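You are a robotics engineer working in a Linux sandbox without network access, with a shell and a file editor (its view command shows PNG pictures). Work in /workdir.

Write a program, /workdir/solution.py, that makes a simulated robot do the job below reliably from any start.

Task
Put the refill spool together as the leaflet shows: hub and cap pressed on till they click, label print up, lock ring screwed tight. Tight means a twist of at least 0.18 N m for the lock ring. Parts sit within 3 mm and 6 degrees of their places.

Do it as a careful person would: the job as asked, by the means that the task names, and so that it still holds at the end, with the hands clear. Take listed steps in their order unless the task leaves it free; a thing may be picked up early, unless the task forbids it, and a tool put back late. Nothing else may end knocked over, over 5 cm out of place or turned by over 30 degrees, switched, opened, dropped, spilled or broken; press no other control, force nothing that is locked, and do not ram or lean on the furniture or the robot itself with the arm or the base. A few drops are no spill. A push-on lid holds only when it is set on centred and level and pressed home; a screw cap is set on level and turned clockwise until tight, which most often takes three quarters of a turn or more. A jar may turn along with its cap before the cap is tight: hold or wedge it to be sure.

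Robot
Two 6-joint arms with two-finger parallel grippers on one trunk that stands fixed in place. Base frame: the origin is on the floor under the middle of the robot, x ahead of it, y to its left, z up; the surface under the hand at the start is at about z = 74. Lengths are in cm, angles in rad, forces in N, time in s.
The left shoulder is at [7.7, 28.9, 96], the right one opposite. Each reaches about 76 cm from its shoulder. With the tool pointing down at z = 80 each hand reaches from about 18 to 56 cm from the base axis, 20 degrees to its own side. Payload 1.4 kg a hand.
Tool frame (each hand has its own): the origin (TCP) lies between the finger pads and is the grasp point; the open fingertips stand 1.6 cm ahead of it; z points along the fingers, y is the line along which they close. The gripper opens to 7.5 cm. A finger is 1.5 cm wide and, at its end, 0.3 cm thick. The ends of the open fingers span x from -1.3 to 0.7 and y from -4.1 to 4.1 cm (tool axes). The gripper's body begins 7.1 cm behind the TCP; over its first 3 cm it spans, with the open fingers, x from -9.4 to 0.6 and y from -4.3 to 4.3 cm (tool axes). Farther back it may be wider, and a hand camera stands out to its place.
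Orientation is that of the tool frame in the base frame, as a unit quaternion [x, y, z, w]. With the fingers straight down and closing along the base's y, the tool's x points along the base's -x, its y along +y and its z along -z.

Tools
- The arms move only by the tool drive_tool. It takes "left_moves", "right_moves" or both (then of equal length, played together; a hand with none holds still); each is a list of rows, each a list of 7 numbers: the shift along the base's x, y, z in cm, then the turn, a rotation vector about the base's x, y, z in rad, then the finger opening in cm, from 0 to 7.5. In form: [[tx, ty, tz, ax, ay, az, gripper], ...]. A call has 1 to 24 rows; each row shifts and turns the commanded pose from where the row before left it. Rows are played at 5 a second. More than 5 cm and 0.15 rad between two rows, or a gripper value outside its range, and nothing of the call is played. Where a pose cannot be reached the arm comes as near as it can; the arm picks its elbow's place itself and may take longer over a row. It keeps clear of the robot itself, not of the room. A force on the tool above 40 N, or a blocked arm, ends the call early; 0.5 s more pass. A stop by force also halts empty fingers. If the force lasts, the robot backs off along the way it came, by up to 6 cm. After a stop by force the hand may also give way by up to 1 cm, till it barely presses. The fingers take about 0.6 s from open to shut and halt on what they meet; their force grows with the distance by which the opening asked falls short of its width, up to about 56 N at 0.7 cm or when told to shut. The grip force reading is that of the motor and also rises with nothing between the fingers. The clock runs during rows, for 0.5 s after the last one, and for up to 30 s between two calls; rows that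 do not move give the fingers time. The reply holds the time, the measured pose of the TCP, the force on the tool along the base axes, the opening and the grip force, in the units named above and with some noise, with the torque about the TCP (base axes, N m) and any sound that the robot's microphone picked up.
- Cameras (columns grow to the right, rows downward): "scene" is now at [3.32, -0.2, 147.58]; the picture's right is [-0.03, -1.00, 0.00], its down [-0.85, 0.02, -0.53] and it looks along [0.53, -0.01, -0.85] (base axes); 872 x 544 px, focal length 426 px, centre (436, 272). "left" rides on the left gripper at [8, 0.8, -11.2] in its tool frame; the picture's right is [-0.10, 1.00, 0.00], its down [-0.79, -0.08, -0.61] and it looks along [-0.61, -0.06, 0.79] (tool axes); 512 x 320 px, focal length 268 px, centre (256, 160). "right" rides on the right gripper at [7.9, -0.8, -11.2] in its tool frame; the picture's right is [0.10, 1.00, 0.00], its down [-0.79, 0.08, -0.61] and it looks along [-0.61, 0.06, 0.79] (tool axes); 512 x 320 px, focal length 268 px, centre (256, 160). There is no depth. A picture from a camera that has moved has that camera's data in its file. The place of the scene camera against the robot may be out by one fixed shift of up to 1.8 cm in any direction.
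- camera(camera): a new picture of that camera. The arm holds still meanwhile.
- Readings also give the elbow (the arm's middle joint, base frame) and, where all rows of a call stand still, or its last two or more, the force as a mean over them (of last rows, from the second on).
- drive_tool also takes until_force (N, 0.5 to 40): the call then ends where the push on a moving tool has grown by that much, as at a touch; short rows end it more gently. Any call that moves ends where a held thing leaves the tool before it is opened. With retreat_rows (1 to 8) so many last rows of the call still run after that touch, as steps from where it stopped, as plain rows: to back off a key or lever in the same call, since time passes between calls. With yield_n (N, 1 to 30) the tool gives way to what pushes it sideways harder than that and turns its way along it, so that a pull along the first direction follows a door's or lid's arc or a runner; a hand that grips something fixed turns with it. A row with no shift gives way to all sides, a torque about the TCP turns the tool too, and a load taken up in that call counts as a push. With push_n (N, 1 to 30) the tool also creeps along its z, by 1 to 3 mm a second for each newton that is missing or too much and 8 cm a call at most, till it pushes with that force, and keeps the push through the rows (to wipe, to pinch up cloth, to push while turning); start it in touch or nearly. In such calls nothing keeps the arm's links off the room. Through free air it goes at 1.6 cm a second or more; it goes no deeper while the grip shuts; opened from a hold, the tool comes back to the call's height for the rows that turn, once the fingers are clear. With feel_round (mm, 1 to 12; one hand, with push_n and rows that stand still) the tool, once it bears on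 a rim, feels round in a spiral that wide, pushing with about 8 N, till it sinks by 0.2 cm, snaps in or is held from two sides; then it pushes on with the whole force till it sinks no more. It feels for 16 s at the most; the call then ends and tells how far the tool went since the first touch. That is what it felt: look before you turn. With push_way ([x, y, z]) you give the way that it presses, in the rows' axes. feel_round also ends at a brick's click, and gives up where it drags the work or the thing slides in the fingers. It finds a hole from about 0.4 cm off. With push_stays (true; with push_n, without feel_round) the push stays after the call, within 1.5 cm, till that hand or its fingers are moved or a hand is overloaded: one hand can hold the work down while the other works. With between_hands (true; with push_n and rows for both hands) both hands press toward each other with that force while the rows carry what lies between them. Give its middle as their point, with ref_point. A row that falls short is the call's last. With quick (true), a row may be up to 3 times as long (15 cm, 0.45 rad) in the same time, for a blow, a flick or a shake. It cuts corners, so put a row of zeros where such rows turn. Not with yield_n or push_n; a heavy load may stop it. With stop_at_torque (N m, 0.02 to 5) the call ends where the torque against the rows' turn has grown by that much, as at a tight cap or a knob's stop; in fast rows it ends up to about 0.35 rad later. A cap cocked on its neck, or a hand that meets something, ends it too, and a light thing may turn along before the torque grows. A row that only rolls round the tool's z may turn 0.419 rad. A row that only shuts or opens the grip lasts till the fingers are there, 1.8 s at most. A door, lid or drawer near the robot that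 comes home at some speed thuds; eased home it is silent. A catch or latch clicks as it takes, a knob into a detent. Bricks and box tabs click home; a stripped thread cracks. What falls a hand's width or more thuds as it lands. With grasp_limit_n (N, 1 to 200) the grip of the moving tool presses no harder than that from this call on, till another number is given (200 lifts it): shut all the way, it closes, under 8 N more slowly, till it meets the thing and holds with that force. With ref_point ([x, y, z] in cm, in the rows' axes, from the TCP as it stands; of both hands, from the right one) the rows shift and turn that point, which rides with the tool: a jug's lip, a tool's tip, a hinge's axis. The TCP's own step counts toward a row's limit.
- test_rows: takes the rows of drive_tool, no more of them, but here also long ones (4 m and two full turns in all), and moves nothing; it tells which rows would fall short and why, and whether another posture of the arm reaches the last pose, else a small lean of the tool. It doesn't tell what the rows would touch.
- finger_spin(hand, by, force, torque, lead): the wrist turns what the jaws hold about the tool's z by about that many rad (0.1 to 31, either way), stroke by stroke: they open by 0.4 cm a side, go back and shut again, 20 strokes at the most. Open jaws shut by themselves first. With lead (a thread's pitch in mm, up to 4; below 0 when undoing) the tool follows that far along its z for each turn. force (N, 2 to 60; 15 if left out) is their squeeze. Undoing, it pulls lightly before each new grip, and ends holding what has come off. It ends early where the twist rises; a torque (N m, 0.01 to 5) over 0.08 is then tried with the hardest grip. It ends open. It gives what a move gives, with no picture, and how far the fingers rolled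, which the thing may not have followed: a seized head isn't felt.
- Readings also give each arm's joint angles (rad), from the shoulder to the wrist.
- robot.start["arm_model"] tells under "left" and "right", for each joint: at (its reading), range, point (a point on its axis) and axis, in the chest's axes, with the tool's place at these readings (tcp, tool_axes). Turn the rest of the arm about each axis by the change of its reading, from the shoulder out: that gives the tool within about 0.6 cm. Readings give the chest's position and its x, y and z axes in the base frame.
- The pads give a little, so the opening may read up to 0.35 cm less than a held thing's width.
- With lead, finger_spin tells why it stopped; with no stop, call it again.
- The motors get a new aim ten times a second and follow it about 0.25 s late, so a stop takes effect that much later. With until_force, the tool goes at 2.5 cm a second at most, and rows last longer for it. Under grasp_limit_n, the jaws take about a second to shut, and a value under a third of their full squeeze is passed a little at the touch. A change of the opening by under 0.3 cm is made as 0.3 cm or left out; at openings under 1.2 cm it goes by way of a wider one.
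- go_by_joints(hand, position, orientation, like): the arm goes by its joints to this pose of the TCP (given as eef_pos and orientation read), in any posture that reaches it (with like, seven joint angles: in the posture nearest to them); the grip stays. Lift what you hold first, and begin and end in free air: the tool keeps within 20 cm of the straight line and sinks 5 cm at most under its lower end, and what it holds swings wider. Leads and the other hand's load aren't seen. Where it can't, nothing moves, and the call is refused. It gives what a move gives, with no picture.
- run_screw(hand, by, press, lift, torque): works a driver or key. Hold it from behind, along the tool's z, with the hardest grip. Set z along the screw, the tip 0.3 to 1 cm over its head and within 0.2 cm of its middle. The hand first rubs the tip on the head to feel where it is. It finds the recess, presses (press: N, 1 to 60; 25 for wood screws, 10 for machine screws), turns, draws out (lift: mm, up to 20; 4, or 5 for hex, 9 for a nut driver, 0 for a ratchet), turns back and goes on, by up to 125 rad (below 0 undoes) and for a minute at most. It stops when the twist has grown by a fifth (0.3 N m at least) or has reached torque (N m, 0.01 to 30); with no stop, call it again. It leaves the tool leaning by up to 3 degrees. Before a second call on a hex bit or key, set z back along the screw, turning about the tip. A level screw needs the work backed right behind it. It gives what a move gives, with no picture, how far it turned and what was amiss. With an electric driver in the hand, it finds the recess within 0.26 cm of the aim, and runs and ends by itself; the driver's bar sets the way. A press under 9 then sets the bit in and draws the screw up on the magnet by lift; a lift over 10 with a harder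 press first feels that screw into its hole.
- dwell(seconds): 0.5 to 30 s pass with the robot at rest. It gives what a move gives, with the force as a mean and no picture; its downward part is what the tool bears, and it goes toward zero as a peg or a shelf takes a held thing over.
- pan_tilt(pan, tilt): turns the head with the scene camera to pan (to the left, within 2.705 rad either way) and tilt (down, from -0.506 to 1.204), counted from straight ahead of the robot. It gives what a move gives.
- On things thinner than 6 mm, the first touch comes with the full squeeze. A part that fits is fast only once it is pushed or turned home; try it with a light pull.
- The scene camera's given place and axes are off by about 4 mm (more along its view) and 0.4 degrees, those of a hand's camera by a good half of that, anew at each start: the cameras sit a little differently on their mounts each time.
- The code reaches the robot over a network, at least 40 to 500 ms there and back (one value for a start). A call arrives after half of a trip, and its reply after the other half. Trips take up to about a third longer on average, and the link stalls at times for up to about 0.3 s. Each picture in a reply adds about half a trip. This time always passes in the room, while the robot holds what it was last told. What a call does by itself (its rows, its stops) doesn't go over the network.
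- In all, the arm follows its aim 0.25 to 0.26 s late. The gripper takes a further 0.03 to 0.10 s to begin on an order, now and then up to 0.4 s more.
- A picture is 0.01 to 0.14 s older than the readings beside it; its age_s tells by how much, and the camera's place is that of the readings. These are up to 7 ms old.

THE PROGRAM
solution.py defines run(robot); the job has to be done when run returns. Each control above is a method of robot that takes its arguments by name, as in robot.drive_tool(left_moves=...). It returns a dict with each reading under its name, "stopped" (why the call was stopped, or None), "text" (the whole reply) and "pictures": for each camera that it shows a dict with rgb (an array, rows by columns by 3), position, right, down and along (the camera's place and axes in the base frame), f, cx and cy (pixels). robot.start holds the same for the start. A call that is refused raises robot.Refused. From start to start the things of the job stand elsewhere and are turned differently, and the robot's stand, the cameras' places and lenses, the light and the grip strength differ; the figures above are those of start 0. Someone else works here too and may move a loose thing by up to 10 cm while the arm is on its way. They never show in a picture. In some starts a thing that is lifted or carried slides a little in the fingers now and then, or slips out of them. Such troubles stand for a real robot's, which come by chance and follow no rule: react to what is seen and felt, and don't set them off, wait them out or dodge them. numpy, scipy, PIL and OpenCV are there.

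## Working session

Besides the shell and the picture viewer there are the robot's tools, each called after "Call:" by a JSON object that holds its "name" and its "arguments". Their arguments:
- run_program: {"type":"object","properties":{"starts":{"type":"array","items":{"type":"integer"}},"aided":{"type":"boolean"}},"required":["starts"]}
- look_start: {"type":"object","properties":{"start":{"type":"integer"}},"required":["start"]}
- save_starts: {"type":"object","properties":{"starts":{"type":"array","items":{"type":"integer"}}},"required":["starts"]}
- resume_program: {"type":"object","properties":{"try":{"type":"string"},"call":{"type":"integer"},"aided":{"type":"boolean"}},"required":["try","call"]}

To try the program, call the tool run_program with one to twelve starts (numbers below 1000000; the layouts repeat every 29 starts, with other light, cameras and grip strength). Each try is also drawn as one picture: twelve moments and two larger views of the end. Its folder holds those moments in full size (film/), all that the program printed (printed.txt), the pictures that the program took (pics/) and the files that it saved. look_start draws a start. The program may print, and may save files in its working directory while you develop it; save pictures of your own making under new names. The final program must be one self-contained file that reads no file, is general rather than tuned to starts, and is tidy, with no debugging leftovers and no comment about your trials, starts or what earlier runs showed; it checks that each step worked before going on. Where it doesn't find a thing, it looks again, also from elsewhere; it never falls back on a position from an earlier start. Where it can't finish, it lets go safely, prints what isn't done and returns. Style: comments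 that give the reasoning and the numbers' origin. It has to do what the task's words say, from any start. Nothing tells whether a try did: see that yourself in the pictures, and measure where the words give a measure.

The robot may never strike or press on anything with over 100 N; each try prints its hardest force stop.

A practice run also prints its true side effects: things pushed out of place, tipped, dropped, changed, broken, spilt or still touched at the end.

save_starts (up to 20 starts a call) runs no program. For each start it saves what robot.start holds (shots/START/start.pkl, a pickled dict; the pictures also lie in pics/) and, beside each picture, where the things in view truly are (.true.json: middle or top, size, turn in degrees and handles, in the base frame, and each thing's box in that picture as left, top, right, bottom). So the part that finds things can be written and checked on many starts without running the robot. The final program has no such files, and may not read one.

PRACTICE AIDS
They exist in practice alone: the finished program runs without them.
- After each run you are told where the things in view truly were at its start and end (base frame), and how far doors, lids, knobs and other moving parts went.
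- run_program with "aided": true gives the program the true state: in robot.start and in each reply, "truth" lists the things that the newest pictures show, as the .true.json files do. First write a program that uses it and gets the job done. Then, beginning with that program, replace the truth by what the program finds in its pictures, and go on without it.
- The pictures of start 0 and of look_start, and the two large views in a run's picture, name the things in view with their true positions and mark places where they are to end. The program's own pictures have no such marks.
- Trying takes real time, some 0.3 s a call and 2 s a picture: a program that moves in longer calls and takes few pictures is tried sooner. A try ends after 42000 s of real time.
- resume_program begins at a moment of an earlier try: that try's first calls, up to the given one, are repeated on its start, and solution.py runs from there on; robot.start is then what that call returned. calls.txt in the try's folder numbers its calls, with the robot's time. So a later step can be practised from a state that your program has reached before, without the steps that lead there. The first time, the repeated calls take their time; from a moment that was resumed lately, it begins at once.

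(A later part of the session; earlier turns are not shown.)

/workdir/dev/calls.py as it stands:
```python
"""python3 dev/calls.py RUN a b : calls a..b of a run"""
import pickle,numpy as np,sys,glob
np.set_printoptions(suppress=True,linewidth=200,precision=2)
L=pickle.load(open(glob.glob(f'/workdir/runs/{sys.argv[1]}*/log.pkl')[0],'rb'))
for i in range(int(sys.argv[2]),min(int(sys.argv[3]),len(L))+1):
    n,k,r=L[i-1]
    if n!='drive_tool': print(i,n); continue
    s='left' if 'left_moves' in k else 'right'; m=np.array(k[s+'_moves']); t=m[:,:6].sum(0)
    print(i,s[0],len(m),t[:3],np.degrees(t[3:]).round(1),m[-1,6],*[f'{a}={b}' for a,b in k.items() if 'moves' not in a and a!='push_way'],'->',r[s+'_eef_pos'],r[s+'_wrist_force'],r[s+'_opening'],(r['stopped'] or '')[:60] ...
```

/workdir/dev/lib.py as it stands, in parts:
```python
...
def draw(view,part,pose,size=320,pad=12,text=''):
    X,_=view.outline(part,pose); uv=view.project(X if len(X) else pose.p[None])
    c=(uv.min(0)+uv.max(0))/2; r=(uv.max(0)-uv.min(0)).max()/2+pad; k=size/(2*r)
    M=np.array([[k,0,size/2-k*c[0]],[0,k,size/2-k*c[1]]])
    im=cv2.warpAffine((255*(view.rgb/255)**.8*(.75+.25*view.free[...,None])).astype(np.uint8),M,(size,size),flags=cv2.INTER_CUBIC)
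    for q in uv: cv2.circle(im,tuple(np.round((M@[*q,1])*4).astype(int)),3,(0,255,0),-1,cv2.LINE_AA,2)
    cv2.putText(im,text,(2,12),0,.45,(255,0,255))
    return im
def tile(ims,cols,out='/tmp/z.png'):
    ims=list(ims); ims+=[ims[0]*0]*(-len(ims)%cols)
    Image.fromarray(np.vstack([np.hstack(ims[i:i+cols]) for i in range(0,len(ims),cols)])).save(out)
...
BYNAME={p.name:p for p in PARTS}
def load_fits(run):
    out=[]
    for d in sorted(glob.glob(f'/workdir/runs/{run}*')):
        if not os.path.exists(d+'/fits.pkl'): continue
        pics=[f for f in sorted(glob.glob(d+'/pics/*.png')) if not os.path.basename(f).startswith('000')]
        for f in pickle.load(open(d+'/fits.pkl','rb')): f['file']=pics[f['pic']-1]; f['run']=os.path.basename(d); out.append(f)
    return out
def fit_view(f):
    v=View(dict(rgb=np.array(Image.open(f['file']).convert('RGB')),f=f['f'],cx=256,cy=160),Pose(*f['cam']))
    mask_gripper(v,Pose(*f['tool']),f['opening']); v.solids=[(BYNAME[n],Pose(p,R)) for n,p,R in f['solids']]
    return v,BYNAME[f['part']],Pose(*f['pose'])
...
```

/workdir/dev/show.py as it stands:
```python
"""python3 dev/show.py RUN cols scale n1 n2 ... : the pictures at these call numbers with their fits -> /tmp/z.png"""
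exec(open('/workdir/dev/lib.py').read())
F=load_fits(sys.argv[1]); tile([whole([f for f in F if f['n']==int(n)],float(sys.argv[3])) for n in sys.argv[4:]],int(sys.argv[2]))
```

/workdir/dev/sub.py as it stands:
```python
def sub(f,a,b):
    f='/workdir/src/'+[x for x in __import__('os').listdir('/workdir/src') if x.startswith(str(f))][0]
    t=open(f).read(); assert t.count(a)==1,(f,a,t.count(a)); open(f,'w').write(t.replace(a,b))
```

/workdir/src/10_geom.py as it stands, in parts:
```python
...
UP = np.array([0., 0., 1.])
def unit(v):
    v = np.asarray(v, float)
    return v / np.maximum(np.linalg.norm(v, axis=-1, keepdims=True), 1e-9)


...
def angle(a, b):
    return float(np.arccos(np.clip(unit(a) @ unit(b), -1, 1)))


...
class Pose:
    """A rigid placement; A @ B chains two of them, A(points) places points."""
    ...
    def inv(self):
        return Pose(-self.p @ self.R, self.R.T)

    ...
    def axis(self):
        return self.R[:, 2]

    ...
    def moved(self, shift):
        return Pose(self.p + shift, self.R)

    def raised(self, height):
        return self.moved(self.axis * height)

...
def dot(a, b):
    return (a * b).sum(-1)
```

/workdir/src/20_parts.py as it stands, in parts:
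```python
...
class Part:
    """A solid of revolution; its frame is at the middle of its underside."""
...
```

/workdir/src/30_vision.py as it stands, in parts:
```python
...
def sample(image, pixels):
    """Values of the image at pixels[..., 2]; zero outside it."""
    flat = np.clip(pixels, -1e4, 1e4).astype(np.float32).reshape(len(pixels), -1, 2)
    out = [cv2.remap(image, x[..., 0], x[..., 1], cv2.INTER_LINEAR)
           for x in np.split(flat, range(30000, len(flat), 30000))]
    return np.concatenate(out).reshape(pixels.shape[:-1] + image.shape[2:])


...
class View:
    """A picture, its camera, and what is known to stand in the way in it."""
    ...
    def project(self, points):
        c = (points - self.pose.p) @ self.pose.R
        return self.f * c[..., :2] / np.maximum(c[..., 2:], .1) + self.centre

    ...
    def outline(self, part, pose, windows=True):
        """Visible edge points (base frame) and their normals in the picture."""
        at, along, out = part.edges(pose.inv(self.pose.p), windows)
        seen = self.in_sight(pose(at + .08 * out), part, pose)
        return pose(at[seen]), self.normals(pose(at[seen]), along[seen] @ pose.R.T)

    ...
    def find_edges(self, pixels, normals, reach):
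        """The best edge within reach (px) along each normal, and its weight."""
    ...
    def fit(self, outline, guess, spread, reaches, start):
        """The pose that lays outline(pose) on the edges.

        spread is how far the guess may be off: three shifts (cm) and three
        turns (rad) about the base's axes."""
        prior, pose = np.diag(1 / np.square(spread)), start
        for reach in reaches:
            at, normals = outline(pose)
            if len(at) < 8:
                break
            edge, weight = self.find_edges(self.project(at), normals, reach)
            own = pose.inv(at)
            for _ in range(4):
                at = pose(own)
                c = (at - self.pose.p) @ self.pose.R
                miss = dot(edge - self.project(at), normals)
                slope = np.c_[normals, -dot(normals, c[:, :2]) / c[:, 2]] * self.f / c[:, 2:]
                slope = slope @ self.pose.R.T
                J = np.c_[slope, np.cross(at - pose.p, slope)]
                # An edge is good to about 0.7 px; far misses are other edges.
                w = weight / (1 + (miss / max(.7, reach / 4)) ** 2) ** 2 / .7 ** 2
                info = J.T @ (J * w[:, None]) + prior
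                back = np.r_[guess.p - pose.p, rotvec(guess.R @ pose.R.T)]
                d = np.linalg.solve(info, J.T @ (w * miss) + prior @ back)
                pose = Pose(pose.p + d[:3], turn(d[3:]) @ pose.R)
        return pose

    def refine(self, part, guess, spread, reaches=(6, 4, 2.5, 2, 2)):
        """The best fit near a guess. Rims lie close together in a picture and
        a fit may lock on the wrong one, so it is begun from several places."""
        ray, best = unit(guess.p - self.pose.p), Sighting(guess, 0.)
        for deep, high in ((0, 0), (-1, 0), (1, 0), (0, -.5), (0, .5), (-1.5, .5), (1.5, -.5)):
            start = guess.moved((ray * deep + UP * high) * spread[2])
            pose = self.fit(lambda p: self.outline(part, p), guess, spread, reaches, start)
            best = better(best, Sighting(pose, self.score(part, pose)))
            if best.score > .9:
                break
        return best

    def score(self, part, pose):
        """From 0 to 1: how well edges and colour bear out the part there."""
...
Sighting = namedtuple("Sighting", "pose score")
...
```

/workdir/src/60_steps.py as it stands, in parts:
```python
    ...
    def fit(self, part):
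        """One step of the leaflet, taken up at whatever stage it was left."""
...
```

View /tmp/z.png

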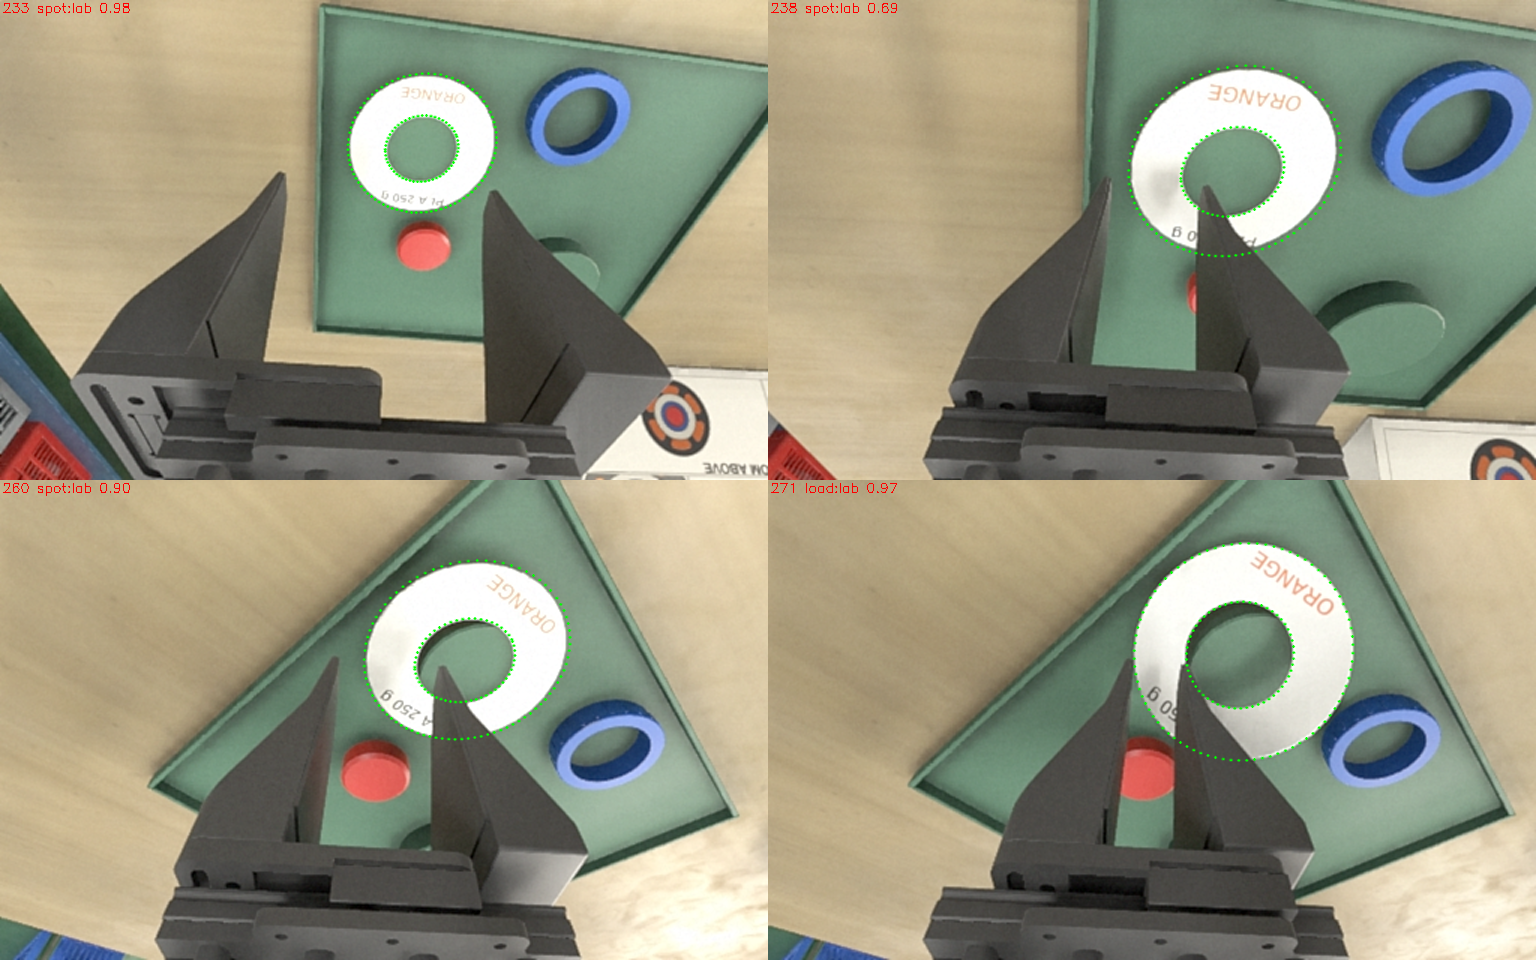

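```bash
cd /workdir; for s in 0 2 3 4 5 6; do echo "== $s"; awk '/STEP upper/,/STEP lock/' runs/027_start$s/debug.txt | grep -E -A3 "grasp" | grep -E "state|shut|load" | cut -c1-150; done; python3 dev/calls.py 027_start2 205 225
```

```text
== 0
196 r state [ 0.04 -0.   -0.17] p[ 52.35 -19.86  77.12] F[-1.2  0.   4.5] Tz -0.01 op 6.08 gf 0.0 
198 r shut p[ 52.54 -19.97  77.11] F[-0.7  0.9  6. ] Tz 0.0 op 4.86 gf 53.3 
202 r load upper  true [ 56.5 -20.2  78.8] t1 s0.83 [ 56.39 -22.43  78.54] lean[-0.35 -0.23] [-0.05  0.05  0.13]
245 r state [-0.19  0.05 -0.46] p[ 44.66 -37.78  77.34] F[-2.3  0.6 -0.6] Tz 0.05 op 3.34 gf 0.0 
247 r shut p[ 44.84 -37.82  77.31] F[-0.2 -0.9 -0.1] Tz -0.01 op 0.0 gf 4.5 
267 r state [-0.01 -0.02 -0.55] p[ 46.86 -38.42  77.14] F[-0.6 -0.1  1.7] Tz -0.03 op 3.31 gf 0.1 
269 r shut p[ 46.85 -38.42  77.13] F[-0.9  0.   1.2] Tz 0.0 op 2.05 gf 20.2 
271 r load label  true [ 44.8 -33.3  73.7] t30 s0.97 [ 44.71 -36.17  76.58] lean[-13.6  -25.35] [0.42 0.15 1.66]
293 r state [-0.07  0.   -0.19] p[ 46.97 -37.85  77.58] F[-2.3 -0.4  3.7] Tz 0.03 op 3.27 gf 0.6 
295 r shut p[ 47.35 -37.92  77.39] F[ 0.3 -0.7  1.4] Tz -0.03 op 0.0 gf 14.4 
314 r state [-0.07  0.01 -0.09] p[ 40.78 -37.36  76.97] F[-0.8  0.1  3.4] Tz -0.02 op 3.27 gf 0.0 
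316 r shut p[ 40.8  -37.4   76.72] F[-1.2  0.8  1.5] Tz 0.02 op 2.01 gf 19.8 
318 r load label  true [ 44.2 -33.8  76. ] t22 s0.98 [ 44.16 -37.1   78.1 ] lean[ -9.52 -19.4 ] [-0.12 -0.03  0.19]
== 2
196 r state [ 0.    0.07 -0.22] p[58.6  -9.25 77.69] F[-4.  -2.3  3. ] Tz -0.02 op 6.11 gf 0.1 
198 r shut p[58.85 -9.28 77.71] F[-0.5 -0.3  2.8] Tz 0.0 op 4.8 gf 48.0 
201 r load upper  true [ 61.8 -14.5  78.7] t1 s0.84 [ 61.51 -12.91  78.92] lean[ 0.67 -0.13] [0.05 0.05 0.07]
237 r state [ 0.15 -0.05  0.1 ] p[ 51.36 -27.89  77.99] F[-0.6 -0.9  4. ] Tz -0.01 op 3.29 gf 0.2 
239 r shut p[ 51.34 -27.58  77.98] F[-1.7 -0.3  3.7] Tz -0.01 op 2.05 gf 18.2 
242 r load label  true [ 51.6 -26.3  78.5] t0 s0.95 [ 51.14 -24.5   78.84] lean[0.94 1.17] [-0.22 -0.03 -0.13]
== 3
176 r state [ 0.07 -0.08 -0.18] p[ 52.67 -11.71  77.13] F[4.2 2.6 5.2] Tz 0.01 op 6.09 gf 0.1 
178 r shut p[ 52.77 -11.79  77.1 ] F[-1.7 -1.5  4. ] Tz 0.02 op 4.83 gf 52.8 
181 r load upper  true [ 54.1 -15.5  78.5] t0 s0.89 [ 56.22 -14.64  78.14] lean[0.11 0.45] [-0.1   0.04  0.08]
216 r state [-0.32 -0.04 -0.46] p[ 46.02 -31.33  77.13] F[ 0.  -0.4 -0.1] Tz -0.04 op 3.32 gf 0.0 
218 r shut p[ 46.17 -31.31  77.12] F[-0.5  0.7  0.2] Tz 0.03 op 0.0 gf 4.3 
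240 r state [ 0.12  0.01 -0.18] p[ 43.96 -30.24  76.81] F[-1.   0.6  4.3] Tz -0.01 op 3.32 gf 0.0 
242 r shut p[ 44.23 -30.02  76.81] F[-0.2 -0.7  4.7] Tz 0.02 op 2.04 gf 16.0 
245 r load label  true [ 44.3 -27.8  78.5] t0 s0.95 [ 46.36 -27.61  77.8 ] lean[0.82 0.67] [-0.34 -0.01  0.08]
== 4
200 r state [ 0.02  0.01 -0.12] p[ 54.03 -31.3   77.62] F[-1.8 -0.1  2.6] Tz 0.03 op 6.1 gf 0.0 
202 r shut p[ 54.25 -31.25  77.63] F[ 1.8 -0.2  5.5] Tz -0.02 op 4.9 gf 58.8 
205 r load upper  true [ 56.9 -29.3  78.5] t0 s0.87 [ 58.09 -28.71  78.56] lean[0.32 0.83] [-0.1  -0.06  0.07]
250 r state [ 0.02 -0.01 -0.09] p[ 45.33 -42.33  77.73] F[-0.8 -0.4  3.1] Tz -0.01 op 3.26 gf 0.1 
252 r shut p[ 45.31 -42.19  77.74] F[-3.   0.3  2.7] Tz -0.01 op 2.08 gf 17.2 
255 r load label  true [ 45.1 -39.7  78.5] t0 s0.95 [ 46.16 -39.19  78.65] lean[1.23 1.12] [-0.01 -0.05  0.03]
== 5
218 r state [ 0.09  0.   -0.24] p[ 55.81 -31.12  76.96] F[2.7 0.3 4.1] Tz 0.0 op 6.1 gf 0.1 
220 r shut p[ 55.71 -31.05  76.94] F[-2.4  0.5  2.1] Tz 0.0 op 4.83 gf 53.0 
222 r load upper  true [ 55.3 -25.5  78.4] t0 s0.88 [ 56.54 -26.62  77.81] lean[0.3  1.03] [-0.05 -0.08  0.2 ]
265 r state [ 0.16 -0.05 -0.18] p[ 45.2  -41.85  76.79] F[-1.8  0.9  3.6] Tz 0.01 op 3.31 gf 0.0 
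267 r shut p[ 45.22 -41.78  76.79] F[-0.3  1.4  3.7] Tz 0.0 op 2.12 gf 15.4 
270 r load label  true [ 44.8 -37.3  78.6] t0 s0.94 [ 45.9  -38.69  77.78] lean[0.88 1.22] [-0.25 -0.04  0.13]
== 6
189 r state [ 0.18  0.05 -0.17] p[ 54.33 -22.22  77.84] F[2.7 1.1 3.7] Tz 0.0 op 6.08 gf 0.0 
191 r shut p[ 54.32 -22.33  77.85] F[1.5 1.4 3. ] Tz 0.05 op 4.83 gf 48.3 
194 r load upper  true [ 56.4 -25.5  78.8] t1 s0.87 [ 57.93 -25.23  79.08] lean[-0.4  -0.06] [-0.19  0.04  0.1 ]
227 r state [-0.09  0.13  0.02] p[ 46.5  -39.93  77.95] F[-1.5 -0.4  3.4] Tz 0.0 op 3.27 gf 0.0 
229 r shut p[ 46.61 -39.74  77.94] F[-2.6  0.3  2.9] Tz 0.01 op 2.02 gf 19.6 
232 r load label  true [ 46.3 -37.3  78.8] t1 s0.97 [ 47.64 -36.63  79.18] lean[-0.13  0.75] [-0.11 -0.03 -0.06]
205 camera
206 r 4 [-8.66  4.98 -1.2 ] [ 0.6 -1.1 -0. ] 0.0 -> [28.07, 2.88, 82.73] [0.5, 0.8, -1.0] 4.8  
207 r 1 [ 0.22 -0.    0.12] [ 0.1 -0.2 -0.4] 0.0 -> [28.17, 2.8, 82.73] [0.1, 0.4, -0.7] 4.8  
208 camera
209 r 3 [ 0.79 -0.17  0.8 ] [ 5.2  7.5 -0.8] 0.0 -> [28.94, 2.42, 83.37] [0.9, 0.6, -1.5] 4.8  
210 camera
211 r 2 [ 0.13  0.1  -0.96] [-0.1  0.5  0.3] 0.0 -> [29.29, 2.47, 83.17] [-1.9, -2.2, 0.8] 4.8  
212 r 2 [-0.11  0.1  -0.6 ] [-0.2  0.3  0.2] 0.0 -> [29.37, 2.75, 82.82] [-0.2, -0.7, 1.1] 4.8  
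213 r 1 [-0.14 -0.06 -0.26] [-0.3  0.3  0.2] 0.0 -> [29.14, 2.6, 82.41] [-1.3, -1.7, -0.4] 4.8  
214 r 1 [ 0.03  0.05 -0.22] [0. 0. 0.] 0.0 -> [29.13, 2.54, 82.21] [-0.4, -1.1, -0.3] 4.8  
215 r 1 [ 0.04  0.1  -0.23] [ 0.1 -0.   0.1] 0.0 -> [29.12, 2.53, 81.95] [-0.1, -0.9, 0.0] 4.8  
216 r 1 [-0.2   0.24  0.  ] [ 0.1 -0.   0.1] 0.0 -> [29.1, 2.82, 82.0] [0.4, 0.1, 0.4] 4.8  
217 r 1 [-0.19  0.03  0.  ] [-0.2  0.1  0. ] 0.0 -> [29.08, 2.81, 81.96] [-0.9, -1.5, 0.5] 4.8  
218 r 1 [-0.17  0.04  0.  ] [-0.2  0.1 -0. ] 0.0 -> [29.06, 2.83, 81.96] [-1.1, -2.0, 0.6] 4.8  
219 r 2 [0. 0. 0.] [0. 0. 0.] 5.5 -> [29.02, 2.87, 81.96] [-0.4, -1.9, 0.0] 5.49  
220 r 5 [0.19 0.23 4.22] [ 0.9 -0.7  0. ] 5.5 -> [28.85, 3.03, 85.09] [0.6, 1.0, -0.4] 5.49  
221 r 5 [ 2.65 -3.63  0.82] [-27.2   8.4 -11.3] 7.5 -> [31.24, -0.11, 87.21] [-2.6, -3.5, -0.3] 7.5  
222 r 2 [ 0.43 -0.15 -0.45] [-0.1 -0.8 -0.5] 7.5 -> [32.01, -0.06, 87.02] [1.2, 1.8, 0.6] 7.5  
223 camera
224 r 2 [0.09 0.1  1.15] [ 0.2 -0.2 -0. ] 7.5 -> [31.79, -0.37, 87.1] [-0.7, -0.8, 0.3] 7.5  
225 r 2 [0.24 0.31 0.78] [ 0.8 -0.6  0. ] 7.5 -> [32.09, -0.1, 87.8] [-0.7, -1.9, -0.9] 7.5  
```

```bash
cd /workdir; awk '/STEP desicc/,0' runs/027_start4/debug.txt | cut -c1-170 | head -32; python3 dev/calls.py 027_start4 490 501; python3 dev/show.py 027_start4 3 1 497 508 512 
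```

```text
478 r STEP desicc true [53.  27.1 74.4] t0
484 l spot desicc true [53.  27.1 74.4] t0 s0.91 [54.25 27.45 74.31] lean[ 0.24 -0.56]
487 l spot desicc true [53.  27.1 74.4] t0 s0.95 [54.17 27.39 74.64] lean[ 0.16 -0.42]
491 l grasp [-0.06  0.   -1.  ]
494 l state [-0.01 -0.11 -0.2 ] p[54.15 27.28 79.74] F[-2.6  1.1  0. ] Tz 0.02 op 5.1 gf 0.1 
496 l shut p[54.2  27.31 79.64] F[-3.8  0.8  0.2] Tz 0.06 op 2.84 gf 18.0 
498 l load desicc true [53.4 27.1 77.4] t1 s0.95 [54.53 27.34 77.6 ] lean[-0.97 -1.96] [0.05 0.16 0.14]
499 l SETBACK the left arm was stopped: stopped in row 4 (left hand): the held thing left the tool; the commanded pose is now the measured one
507 l spot upper  true [32.6  3.8 78.2] t0 s0.83 [33.76  3.8  78.21] lean[-0.15 -0.03]
507 l survey desicc true [53.4 31.1 73.8] t90 s0.82 [55.33 31.2  74.3 ] lean[-24.84   9.86]
510 l spot desicc true [53.4 31.1 73.8] t90 s0.63 [53.67 31.08 76.96] lean[-25.48  27.79]
514 l spot desicc true [53.4 31.1 73.8] t90 s0.75 [51.43 34.66 74.65] lean[29.15 -8.38]
517 l spot desicc true [53.4 31.1 73.8] t90 s0.61 [53.56 30.48 76.97] lean[-14.78  35.34]
521 l spot desicc true [53.4 31.1 73.8] t90 s0.95 [55.46 32.27 74.69] lean[-34.35   6.82]
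524 l spot desicc true [53.4 31.1 73.8] t90 s0.63 [51.75 31.55 74.22] lean[ 32.76 -11.14]
524 l SETBACK the desiccant cartridge does not stay in its place
532 l spot upper  true [32.6  3.8 78.2] t0 s0.83 [33.78  3.8  78.17] lean[-0.23 -0.08]
532 l survey desicc true [53.4 31.1 73.8] t90 s0.82 [55.33 31.24 74.3 ] lean[-25.02   9.17]
535 l spot desicc true [53.4 31.1 73.8] t90 s0.58 [51.15 31.98 74.69] lean[ 35.97 -11.65]
539 l spot desicc true [53.4 31.1 73.8] t90 s0.51 [54.12 30.45 74.19] lean[-7.37  4.21]
543 l spot desicc true [53.4 31.1 73.8] t90 s0.53 [54.55 33.26 76.85] lean[-32.38  -8.59]
547 l spot desicc true [53.4 31.1 73.8] t90 s0.61 [52.03 32.79 74.63] lean[ 36.09 -13.05]
550 l spot desicc true [53.4 31.1 73.8] t90 s0.47 [53.94 30.66 74.64] lean[-18.1    4.06]
550 l SETBACK the desiccant cartridge does not stay in its place
558 l spot upper  true [32.6  3.8 78.2] t0 s0.83 [33.78  3.8  78.18] lean[-0.25 -0.09]
558 l survey desicc true [53.4 31.1 73.8] t90 s0.83 [55.38 31.35 74.29] lean[-25.61   7.6 ]
561 l spot desicc true [53.4 31.1 73.8] t90 s0.61 [56.17 31.37 74.35] lean[-33.85  12.99]
564 l spot desicc true [53.4 31.1 73.8] t90 s0.53 [55.47 31.3  74.17] lean[-34.64  11.4 ]
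570 l grasp [-0.23  0.49 -1.  ]
573 l state [ 0.14 -0.    0.04] p[52.59 32.31 78.55] F[-0.5  0.3 -0.1] Tz -0.02 op 4.98 gf 0.1 
575 l shut p[52.55 32.33 78.44] F[-0.4 -0.3  0.9] Tz -0.02 op 0.0 gf 45.9 
575 l SETBACK the fingers missed the desiccant cartridge
490 l 2 [-0.07 -0.02 -0.45] [-0.1  0.4 -0.1] 5.0 -> [53.12, 27.1, 81.75] [1.3, 0.3, 0.5] 5.1  
491 l 1 [-0.1  -0.03 -0.2 ] [-0.1  0.3 -0.1] 5.0 -> [52.85, 27.1, 81.37] [-0.8, -0.1, -0.1] 5.1  
492 l 2 [ 0.2  -0.04 -0.49] [-0.1 -0.3 -0.1] 5.0 -> [53.13, 27.12, 81.17] [2.2, -0.3, -0.1] 5.1  
493 l 1 [-0.09 -0.05 -0.61] [-0.1  0.5 -0.1] 5.0 -> [53.06, 27.08, 80.63] [0.6, 0.3, 0.9] 5.1  
494 l 2 [-0.01 -0.02 -0.68] [-0.1  0.3 -0.1] 5.0 -> [52.94, 26.95, 79.75] [-2.6, 1.1, 0.0] 5.1  
495 l 2 [0. 0. 0.] [0. 0. 0.] 0.0 grasp_limit_n=7 -> [52.99, 26.96, 79.65] [-2.6, -0.4, -0.3] 2.84  
496 l 2 [0. 0. 0.] [0. 0. 0.] 0.0 grasp_limit_n=20 -> [52.99, 26.98, 79.65] [-3.8, 0.8, 0.2] 2.84  
497 l 4 [ 0.47 -0.02  3.92] [-0.1 -1.5 -0. ] 0.0 -> [53.27, 26.91, 82.7] [-5.2, 1.2, 0.0] 2.84  
498 camera
499 l 4 [-2.01  0.13  4.55] [ 0.  0. -0.] 0.0 -> [51.43, 27.1, 87.2] [-2.1, -0.3, -1.2] 1.64 stopped in row 4 (left hand): the held thing left the tool;  
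500 l 3 [0. 0. 0.] [0. 0. 0.] 0.0 -> [51.41, 27.22, 87.19] [-3.3, -0.4, -1.0] 0.0  
501 l 2 [0. 0. 0.] [0. 0. 0.] 1.0 -> [51.44, 27.16, 87.19] [-1.3, -0.1, 0.3] 1.0  Traceback (most recent call last):
  File "/workdir/dev/show.py", line 3, in <module>
    F=load_fits(sys.argv[1]); tile([whole([f for f in F if f['n']==int(n)],float(sys.argv[3])) for n in sys.argv[4:]],int(sys.argv[2]))
                                    ~~~~~^^^^^^^^^^^^^^^^^^^^^^^^^^^^^^^^^^^^^^^^^^^^^^^^^^^^^
  File "<string>", line 43, in whole
IndexError: list index out of range
```

```bash
cd /workdir; cat > /tmp/t.py <<'E'
exec(open('/workdir/dev/lib.py').read())
np.set_printoptions(precision=2)
for run,n in (('027_start0',238),):
    f=[f for f in load_fits(run) if f['n']==n][0]
    v,part,pose=fit_view(f)
    print(pose.p,f['score'])
    for dz in (0,-.2,-.4,-.6,-.8):
        ray=unit(pose.p-v.pose.p)
        st=pose.moved(ray*dz/ray[2])
        p=v.fit(lambda p:v.outline(part,p),pose,[1,1,.4,.01,.01,.3],(6,4,2.5,2,2),st)
        print(dz,p.p,np.degrees(p.axis[:2]),v.score(part,p))
    p=v.fit(lambda p:v.outline(part,p),pose,[1,1,.4,.1,.1,.3],(6,4,2.5,2,2),st);print(dz,p.p,np.degrees(p.axis[:2]),v.score(part,p))
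E
python3 /tmp/t.py; awk '/STEP label/,/STEP lock/' runs/027_start3/debug.txt | head -5 | cut -c1-150;  python3 dev/calls.py 027_start3 203 218
```

```text
[ 44.94 -34.69  76.19] 0.6904761630801115
0 [ 44.99 -34.63  76.05] [-0.18 -0.24] 0.8026779492559224
-0.2 [ 44.98 -34.63  76.06] [-0.3  -0.19] 0.7787355655029985
-0.4 [ 44.97 -34.64  76.08] [-0.24 -0.1 ] 0.7647576244635503
-0.6 [ 44.94 -34.66  76.13] [-0.35 -0.12] 0.7338383272425301
-0.8 [ 44.97 -34.67  76.12] [-0.29 -0.61] 0.7581112324984212
-0.8 [ 44.97 -34.68  76.12] [ 0.15 -1.35] 0.7618196123954979
203 r STEP label  true [ 44.3 -28.   76.2] t0
207 r spot label  true [ 44.3 -28.   76.2] t0 s0.88 [ 45.94 -28.05  76.14] lean[0.23 0.01]
210 r spot label  true [ 44.3 -28.   76.2] t0 s0.64 [ 46.12 -28.15  75.99] lean[-0.36 -0.15]
213 r grasp [ 0.07  0.   -1.  ]
216 r state [-0.32 -0.04 -0.46] p[ 46.02 -31.33  77.13] F[ 0.  -0.4 -0.1] Tz -0.04 op 3.32 gf 0.0 
203 camera
204 r 2 [0.06 0.09 1.04] [ 0.1 -0.1 -0. ] 7.5 -> [31.02, 3.79, 88.86] [-0.3, 1.3, -0.3] 7.5  
205 r 11 [ 11.03 -34.44  -0.35] [  1.9   1.3 -49.4] 7.5 -> [42.16, -30.55, 89.23] [-3.1, 0.7, -0.3] 7.5  
206 r 3 [-0.2  -0.05 -3.5 ] [-2.4  2.5  0.7] 7.5 -> [42.39, -30.73, 86.29] [0.2, -0.3, 0.0] 7.5  
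207 camera
208 r 4 [ 1.82 -0.55 -5.61] [-0.6 -1.2  0.2] 3.3 -> [43.93, -31.03, 80.43] [-1.6, 0.6, 1.7] 3.32  
209 r 1 [ 0.15 -0.11 -0.28] [ 0.2 -0.8  0. ] 3.3 -> [44.35, -31.18, 80.19] [1.0, 0.4, 0.2] 3.32  
210 camera
211 r 1 [ 0.01 -0.1  -0.4 ] [ 0.1  0.2 -0. ] 3.3 -> [44.51, -31.24, 79.99] [0.5, 0.4, 1.3] 3.32  
212 r 1 [-0.13 -0.04 -0.4 ] [ 0.1  0.5 -0.1] 3.3 -> [44.23, -31.33, 79.41] [-0.7, 0.0, 0.3] 3.32  
213 r 2 [ 0.09  0.03 -0.36] [ 0.1 -0.1 -0.1] 3.3 -> [44.28, -31.35, 79.15] [0.0, 0.2, 0.5] 3.32  
214 r 1 [ 0.04  0.04 -0.38] [ 0.1  0.1 -0.1] 3.3 -> [44.36, -31.31, 78.73] [-0.1, 0.7, 1.3] 3.32  
215 r 1 [-0.01  0.01 -0.35] [ 0.1  0.2 -0.1] 3.3 -> [44.4, -31.34, 78.44] [1.2, -0.4, 1.0] 3.32  
216 r 1 [-0.05  0.03 -0.22] [ 0.1  0.2 -0.1] 3.3 -> [44.0, -31.33, 77.92] [0.0, -0.4, -0.1] 3.32  
217 r 2 [0. 0. 0.] [0. 0. 0.] 0.0 grasp_limit_n=7 -> [44.15, -31.31, 77.91] [-1.0, -0.3, 0.5] 0.0  
218 r 2 [0. 0. 0.] [0. 0. 0.] 0.0 grasp_limit_n=20 -> [44.15, -31.31, 77.91] [-0.5, 0.7, 0.2] 0.0  
```

```bash
cd /workdir; cat > /tmp/t.py <<'E'
exec(open('/workdir/dev/lib.py').read())
np.set_printoptions(precision=2)
ims=[]
for run,n in (('027_start0',238),('027_start3',210)):
    f=[f for f in load_fits(run) if f['n']==n][0]
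    v,part,pose=fit_view(f)
    ims.append(draw(v,part,pose,500,text=f"{f['score']:.2f}"))
    L2=Part("label ring", "white", [(2.09, 0), (4.2, 0), (4.2, .2), (2.09, .2)],creases=(2,3))
    v.solids=[]
    s=v.refine(L2,pose,[1,1,.4,.01,.01,.3]); print(pose.p,s.pose.p,s.score)
    ims.append(draw(v,L2,s.pose,500,text=f"{s.score:.2f}"))
tile(ims,4)
E
python3 /tmp/t.py
```

```text
[ 44.94 -34.69  76.19] [ 44.9  -34.68  76.06] 0.8093428464958465
[ 46.12 -28.15  75.99] [ 46.2  -28.1   75.67] 0.8933076994645025
```

View /tmp/z.png

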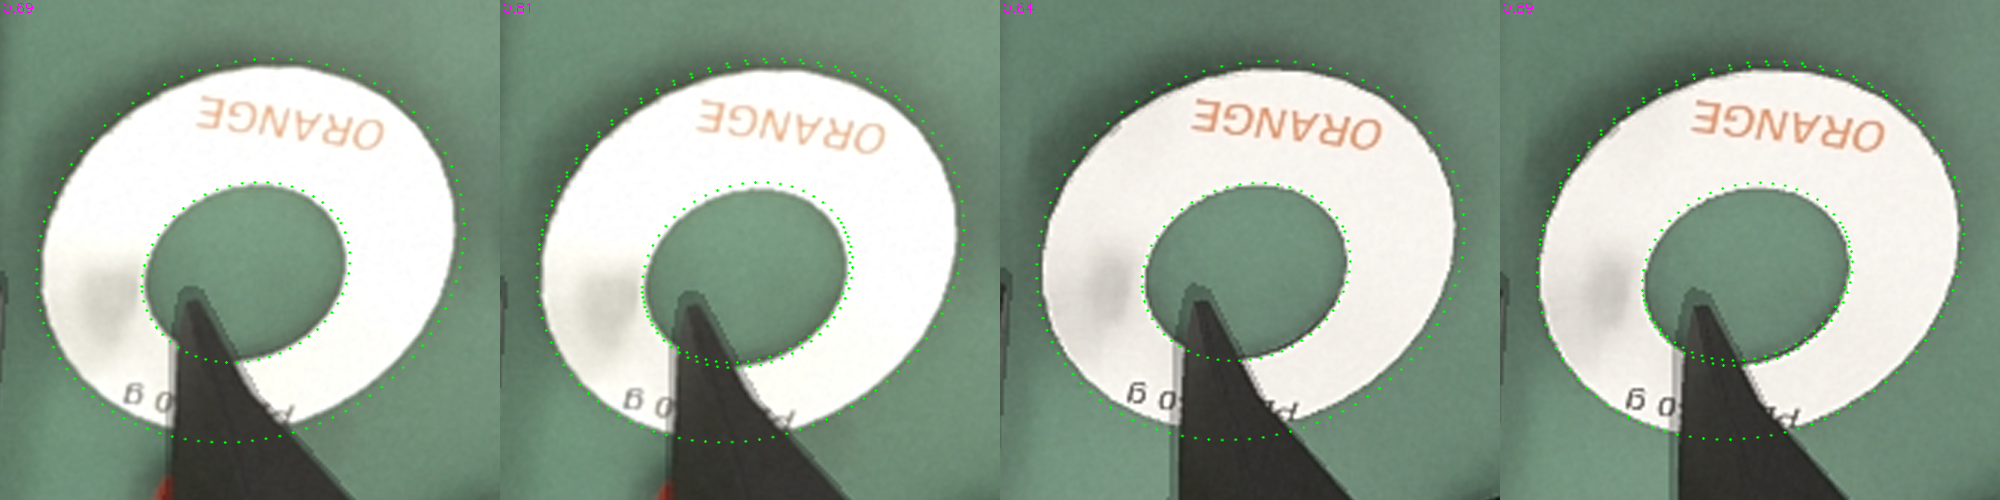

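```bash
cd /workdir; cat > /tmp/t.py <<'E'
exec(open('/workdir/dev/lib.py').read())
np.set_printoptions(precision=1)
for run,n in (('027_start0',238),):
    f=[f for f in load_fits(run) if f['n']==n][0]
    v,part,pose=fit_view(f)
    print([s[0].name for s in v.solids])
    at,nm=v.outline(part,pose)
    for reach in (6,2):
        e,w=v.find_edges(v.project(at),nm,reach)
        print(dot(e-v.project(at),nm)[::3]); print(w[::3])
    px=v.project(at)[30]; print(px, sample(v.rgb,(px+np.arange(-6,7)[:,None]*nm[30])[None]).round().T)
E
python3 /tmp/t.py
```

```text
['label ring', 'lock ring', 'cap']
[ 0.4  0.6  0.7  0.8  1.1  1.3  1.7  1.   0.8 -1.7 -1.8  2.7  2.8  2.9  2.9  2.7  2.4  2.4  2.1  2.1  1.9 -4.   3.1  3.3  3.5  3.6  3.5  3.6  3.4  3.1  2.9
  2.2  2.   2.2  2.3  2.5  2.7  2.7 -0.2  1.7  1.2  1.   1.1  0.8  0.7  0.9  0.9]
[0. 1. 1. 1. 1. 1. 1. 1. 0. 0. 0. 1. 1. 1. 1. 1. 1. 1. 1. 1. 1. 0. 0. 1. 1. 1. 1. 1. 1. 1. 1. 1. 1. 1. 1. 1. 1. 0. 0. 1. 1. 1. 1. 1. 1. 1. 1.]
[ 0.4  0.6  0.7  0.8  1.1  1.3  1.7  1.   0.8 -1.7 -1.8  0.2  0.2  0.5  0.  -0.2 -0.4 -0.2 -0.7 -0.6  1.9 -0.3 -1.8  0.9 -1.   1.3 -1.6  1.4 -1.8 -0.4  0.4
 -0.3 -1.6 -0.  -2.  -1.5 -1.1  0.1 -0.2  1.7  1.2  1.   1.1  0.8  0.7  0.9  0.9]
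[1.  1.  1.  1.  1.  1.  1.  1.  1.  0.  0.  0.4 0.4 0.4 0.4 0.4 0.4 0.3 0.3 0.3 1.  0.  0.  0.2 0.2 0.3 0.  0.3 0.  0.  0.4 0.2 0.2 0.2 0.  0.  0.  0.  0.
 1.  1.  1.  1.  1.  1.  1.  1. ]
[299.2 143.4] [[[54.]
  [53.]
  [53.]
  [54.]
  [57.]
  [58.]
  [58.]
  [58.]
  [59.]
  [59.]
  [59.]
  [57.]
  [58.]]

 [[52.]
  [51.]
  [53.]
  [53.]
  [54.]
  [56.]
  [56.]
  [57.]
  [57.]
  [58.]
  [58.]
  [56.]
  [58.]]

 [[48.]
  [47.]
  [48.]
  [48.]
  [50.]
  [51.]
  [50.]
  [51.]
  [52.]
  [53.]
  [52.]
  [50.]
  [51.]]]
```

```bash
cd /workdir; cat > /tmp/t.py <<'E'
exec(open('/workdir/dev/lib.py').read())
np.set_printoptions(precision=2)
for run,n in (('027_start0',238),('027_start3',210)):
    f=[f for f in load_fits(run) if f['n']==n][0]
    v,part,pose=fit_view(f)
    for R in ((6,),(6,6),(6,6,6,6),(12,),(12,12,8,6,4,2.5,2,2)):
        p=v.fit(lambda p:v.outline(part,p),pose,[1,1,.4,.01,.01,.3],R,pose)
        at,nm=v.outline(part,p); e,w=v.find_edges(v.project(at),nm,6)
        print(R,p.p,np.degrees(p.axis[:2]),round(v.score(part,p),2)); print('   ',dot(e-v.project(at),nm)[::6].round(1))
E
python3 /tmp/t.py
```

```text
(6,) [ 45.   -34.66  75.99] [0.41 0.46] 0.95
    [-0.7 -0.3  0.4  0.8 -4.5 -0.7  2.   2.   2.1  1.8  1.2  1.5  1.6  2.   2.1  1.4  1.5  1.6 -0.7  2.9  1.   0.8  0.8  0.8]
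(6, 6) [ 45.02 -34.66  75.96] [0.65 0.33] 0.97
    [-0.9 -0.6 -0.   1.2  0.2  5.9  1.7  2.   1.6  1.6  1.3  1.2  1.4  1.7  1.6  1.7  1.3  1.3  1.3  5.2  0.8  0.9  0.7  0.8]
(6, 6, 6, 6) [ 45.03 -34.65  75.94] [0.65 0.36] 0.98
    [-0.9 -0.7 -0.   0.8  0.2  2.8  1.6  1.7  1.8  1.6  1.1  1.2  1.4  1.4  1.8  1.6  1.   1.4  1.3 -4.9  0.8  0.8  0.7  0.8]
(12,) [ 45.05 -34.63  75.92] [0.29 0.42] 0.98
    [-0.7 -0.3  0.3  0.6  5.4 -0.7  1.7  1.8  1.4  1.2  2.5  1.4  1.3  1.7  1.7  1.   1.2  1.3 -1.1  3.   0.8  0.5  0.6  0.6]
(12, 12, 8, 6, 4, 2.5, 2, 2) [ 44.94 -34.74  76.19] [ 0.02 -0.26] 0.65
    [ 0.2  0.1  0.1  0.9  1.3 -5.8  2.4  2.9  3.   3.   2.5  2.8  2.8  2.5  2.5  2.   2.8  2.8  2.9 -3.   0.6  0.9  1.6  1.9]
(6,) [ 46.26 -28.08  75.67] [0.27 0.58] 0.97
    [-1.1 -0.9 -0.3  0.3 -0.4  2.8  1.5  1.4  1.4  1.1  0.6  1.4  1.3  1.5  1.4  1.2  0.7  1.3  1.3 -0.6  0.5  0.4  0.4  0.6]
(6, 6) [ 46.2  -28.12  75.76] [0.68 0.57] 0.93
    [ 2.7 -1.2 -0.4  0.7  0.2 -0.8  1.6  2.4  2.1  1.8  1.4  5.9  1.3  1.6  1.7  1.7  1.3  1.2  1.3 -4.4  0.8  0.7  0.7  0.7]
(6, 6, 6, 6) [ 46.22 -28.11  75.74] [0.67 0.59] 0.95
    [ 2.7 -1.2 -0.5  0.6  0.1  3.5  1.4  2.3  2.1  1.7  1.2 -0.4  1.2  1.4  1.6  1.6  1.2  1.1  1.2  2.   0.7  0.6  0.7  0.7]
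(12,) [ 46.26 -28.08  75.66] [0.18 0.63] 0.97
    [-1.1 -0.9 -0.3  0.2 -0.4  2.8  1.5  1.4  1.3  0.9  0.5  1.4  1.3  1.4  1.4  1.2  0.6  1.2  1.3 -0.6  0.5  0.4  0.3  0.5]
(12, 12, 8, 6, 4, 2.5, 2, 2) [ 46.19 -28.11  75.87] [-0.47 -0.35] 0.77
    [ 0.2  0.3  0.6  1.2  0.2 -0.5  2.   2.5  2.2  1.9  1.5  3.1  3.3  3.3  3.1  2.2  1.6  1.8  2.4 -0.2  0.8  0.6  0.5  0.5]
```

```bash
cd /workdir; cat > /tmp/t.py <<'E'
exec(open('/workdir/dev/lib.py').read())
np.set_printoptions(precision=2)
for run,n in (('027_start0',238),):
    f=[f for f in load_fits(run) if f['n']==n][0]
    v,part,pose=fit_view(f)
    p=v.fit(lambda p:v.outline(part,p),pose,[1,1,.4,.01,.01,.3],(12,),pose)
    ray=unit(p.p-v.pose.p); print(ray,np.linalg.norm(p.p-v.pose.p))
    for d in (0,.15,.3,.45):
        q=p.moved(ray*d)
        at,nm=v.outline(part,q); e,w=v.find_edges(v.project(at),nm,6)
        m=dot(e-v.project(at),nm); own=q.inv(at); 
        print(d,q.p,round(v.score(part,q),2),[(r,z,round(np.median(m[(abs(np.hypot(*own.T[:2])-r)<.1)&(abs(own[:,2]-z)<.05)&(w>.5)]),2)) for r in (2.09,4.2) for z in (0,.2)])
    for r in range(6):
        q=v.fit(lambda p:v.outline(part,p),pose,[1,1,.4,.01,.01,.3],(6,),q); print(q.p)
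    for r in range(3):
        q=v.fit(lambda p:v.outline(part,p),pose,[1,1,4,.01,.01,.3],(6,),q); print(q.p)
E
python3 /tmp/t.py
```

```text
[ 0.46  0.23 -0.86] 17.24157853259141
0 [ 45.05 -34.63  75.92] 0.98 [(2.09, 0, np.float64(-0.15)), (2.09, 0.2, np.float64(0.64)), (4.2, 0, np.float64(1.48)), (4.2, 0.2, np.float64(1.43))]
0.15 [ 45.12 -34.6   75.79] 0.99 [(2.09, 0, np.float64(-0.39)), (2.09, 0.2, np.float64(0.34)), (4.2, 0, np.float64(0.79)), (4.2, 0.2, np.float64(0.94))]
0.3 [ 45.18 -34.57  75.66] 0.99 [(2.09, 0, np.float64(-0.67)), (2.09, 0.2, np.float64(0.08)), (4.2, 0, np.float64(0.07)), (4.2, 0.2, np.float64(0.41))]
0.45 [ 45.25 -34.53  75.53] 0.99 [(2.09, 0, np.float64(-0.88)), (2.09, 0.2, np.float64(-0.2)), (4.2, 0, np.float64(-0.57)), (4.2, 0.2, np.float64(-0.13))]
[ 44.99 -34.67  76.03]
[ 45.02 -34.65  75.97]
[ 45.05 -34.64  75.91]
[ 45.03 -34.65  75.95]
[ 45.04 -34.65  75.92]
[ 45.03 -34.65  75.95]
[ 45.25 -34.54  75.52]
[ 45.2  -34.57  75.62]
[ 45.22 -34.56  75.58]
```

```bash
cd /workdir; python3 - <<'E'
exec(open('dev/sub.py').read())
sub(30,'''        spread is how far the guess may be off: three shifts (cm) and three
        turns (rad) about the base's axes."""
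        prior, pose = np.diag(1 / np.square(spread)), start
''','''        spread is how far the guess may be off: three shifts (cm) along the
        base's axes and three turns (rad) about its own."""
        prior, pose = np.diag(1 / np.square(spread)), start
        prior[3:, 3:] = guess.R @ prior[3:, 3:] @ guess.R.T
''')
sub(30,'''        ray, best = unit(guess.p - self.pose.p), Sighting(guess, 0.)
''','''        ray, best = unit(guess.p - self.pose.p), Sighting(guess, 0.)
        spread = [*spread[:5], spread[5] if part.windows else .002]     # no spin shows
''')
E
cat > /tmp/t.py <<'E'
exec(open('/workdir/dev/lib.py').read())
np.set_printoptions(precision=2)
import collections
D=collections.defaultdict(list)
for f in load_fits('027'):
    if f['tag'] not in('spot','load','inspect','ring','neck','through') or 'scene' in f['file'] or f['score']<.5: continue
    v,part,pose=fit_view(f)
    if part.windows: continue
    s=v.refine(part,pose,[1,1,.4,.01,.01,.3] if f['tag']=='spot' else [.3,.3,.3,.04,.04,.04])
    ray=unit(pose.p-v.pose.p)
    D[part.name,f['tag']].append((ray@(s.pose.p-pose.p),f['score'],s.score))
for k,x in sorted(D.items()): x=np.array(x); print(k,len(x),'depth change mean/sd/max',x[:,0].mean().round(2),x[:,0].std().round(2),abs(x[:,0]).max().round(2),'score',x[:,1:].mean(0),x[:,1:].min(0))
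E
python3 /tmp/t.py
```

```text
('cap', 'inspect') 5 depth change mean/sd/max -0.07 0.02 0.09 score [0.94 0.94] [0.93 0.92]
('cap', 'load') 20 depth change mean/sd/max -0.0 0.01 0.03 score [0.84 0.84] [0.7  0.71]
('cap', 'spot') 12 depth change mean/sd/max -0.03 0.25 0.61 score [0.94 0.94] [0.81 0.85]
('desiccant cartridge', 'inspect') 5 depth change mean/sd/max 0.0 0.01 0.02 score [0.9  0.72] [0.85 0.  ]
('desiccant cartridge', 'load') 22 depth change mean/sd/max -0.0 0.03 0.09 score [0.88 0.88] [0.8 0.8]
('desiccant cartridge', 'spot') 30 depth change mean/sd/max 0.04 0.39 0.79 score [0.75 0.75] [0.51 0.47]
('hub', 'inspect') 6 depth change mean/sd/max 0.01 0.02 0.04 score [0.86 0.86] [0.83 0.83]
('hub', 'load') 25 depth change mean/sd/max -0.0 0.01 0.05 score [0.87 0.87] [0.78 0.78]
('hub', 'neck') 152 depth change mean/sd/max 0.05 0.25 0.96 score [0.81 0.85] [0.58 0.62]
('hub', 'spot') 12 depth change mean/sd/max -0.1 0.07 0.21 score [0.78 0.78] [0.71 0.71]
('hub', 'through') 35 depth change mean/sd/max -0.01 0.09 0.23 score [0.74 0.76] [0.51 0.52]
('label ring', 'inspect') 6 depth change mean/sd/max 0.0 0.0 0.0 score [0.98 0.98] [0.97 0.97]
('label ring', 'load') 25 depth change mean/sd/max 0.0 0.0 0.02 score [0.95 0.95] [0.91 0.91]
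('label ring', 'spot') 20 depth change mean/sd/max 0.31 0.37 0.96 score [0.93 0.98] [0.64 0.95]
('lock ring', 'inspect') 6 depth change mean/sd/max -0.0 0.0 0.01 score [0.94 0.94] [0.93 0.93]
('lock ring', 'load') 24 depth change mean/sd/max -0.0 0.01 0.02 score [0.88 0.88] [0.83 0.83]
('lock ring', 'ring') 46 depth change mean/sd/max 0.0 0.0 0.01 score [0.94 0.94] [0.91 0.91]
('lock ring', 'spot') 14 depth change mean/sd/max -0.03 0.19 0.55 score [0.94 0.94] [0.91 0.91]
('refill', 'inspect') 6 depth change mean/sd/max 0.0 0.0 0.0 score [0.94 0.94] [0.93 0.93]
('refill', 'load') 25 depth change mean/sd/max -0.0 0.0 0.01 score [0.91 0.91] [0.81 0.81]
('refill', 'spot') 24 depth change mean/sd/max -0.1 0.19 0.42 score [0.91 0.93] [0.84 0.86]
```

```bash
cd /workdir; cat > dev/bias.py <<'E'
"""python3 dev/bias.py RUN...: error of load against hub neck (or lower flange), along the camera's ray / across / up"""
exec(open('/workdir/dev/lib.py').read())
np.set_printoptions(precision=2)
import collections
D=collections.defaultdict(list)
for run in sys.argv[1:]:
  F=load_fits(run)
  for f in F:
    if f['tag']!='load' or f['score']<.7: continue
    g=[g for g in F if g['file']==f['file'] and g['score']>.6 and (g['tag'] in('neck','through') or g['tag']=='spot' and g['part']=='lower flange' and f['part']=='hub')]
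    if not g or f['part'] not in f['truth']: continue
    g=g[-1]; P=BYNAME[f['part']]; tf=f['truth'][f['part']]
    if g['part'] not in g['truth']: continue
    tg=g['truth'][g['part']]
    mid=lambda x:Pose(*x['pose']).raised(BYNAME[x['part']].height/2).p
    # the neck's top is what is seen of the hub
    e=(mid(f)-mid(g))-(np.array(tf['centre'])-tg['centre'])
    if np.linalg.norm((mid(f)-mid(g))[:2])>1.5: continue
    ray=unit(mid(f)-f['cam'][0]); h=unit(ray*[1,1,0])
    D[f['part']].append([e@h,e@np.cross(UP,h),e[2],np.degrees(angle(ray,-UP))])
for k,x in D.items(): x=np.array(x); print(f'{k:22s}',len(x),'away/across/up/angle',x.mean(0),x.std(0))
E
python3 dev/bias.py 026 027
```

```text
hub                    22 away/across/up/angle [ 0.02 -0.   -0.01 29.97] [0.05 0.04 0.09 0.81]
upper flange           11 away/across/up/angle [-0.02 -0.   -0.12 36.24] [0.1  0.14 0.16 6.42]
label ring             14 away/across/up/angle [ 0.04 -0.02  0.01 33.78] [0.12 0.11 0.1  1.67]
lock ring              20 away/across/up/angle [-0.09  0.02  0.06 30.95] [0.07 0.03 0.03 0.67]
desiccant cartridge    19 away/across/up/angle [-0.05 -0.03  0.16 28.27] [0.06 0.05 0.05 1.45]
cap                    21 away/across/up/angle [ 0.27 -0.04 -0.18 49.75] [ 0.11  0.03  0.07 10.15]
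refill                 8 away/across/up/angle [-0.06 -0.01  0.13 33.18] [0.04 0.04 0.09 1.12]
```

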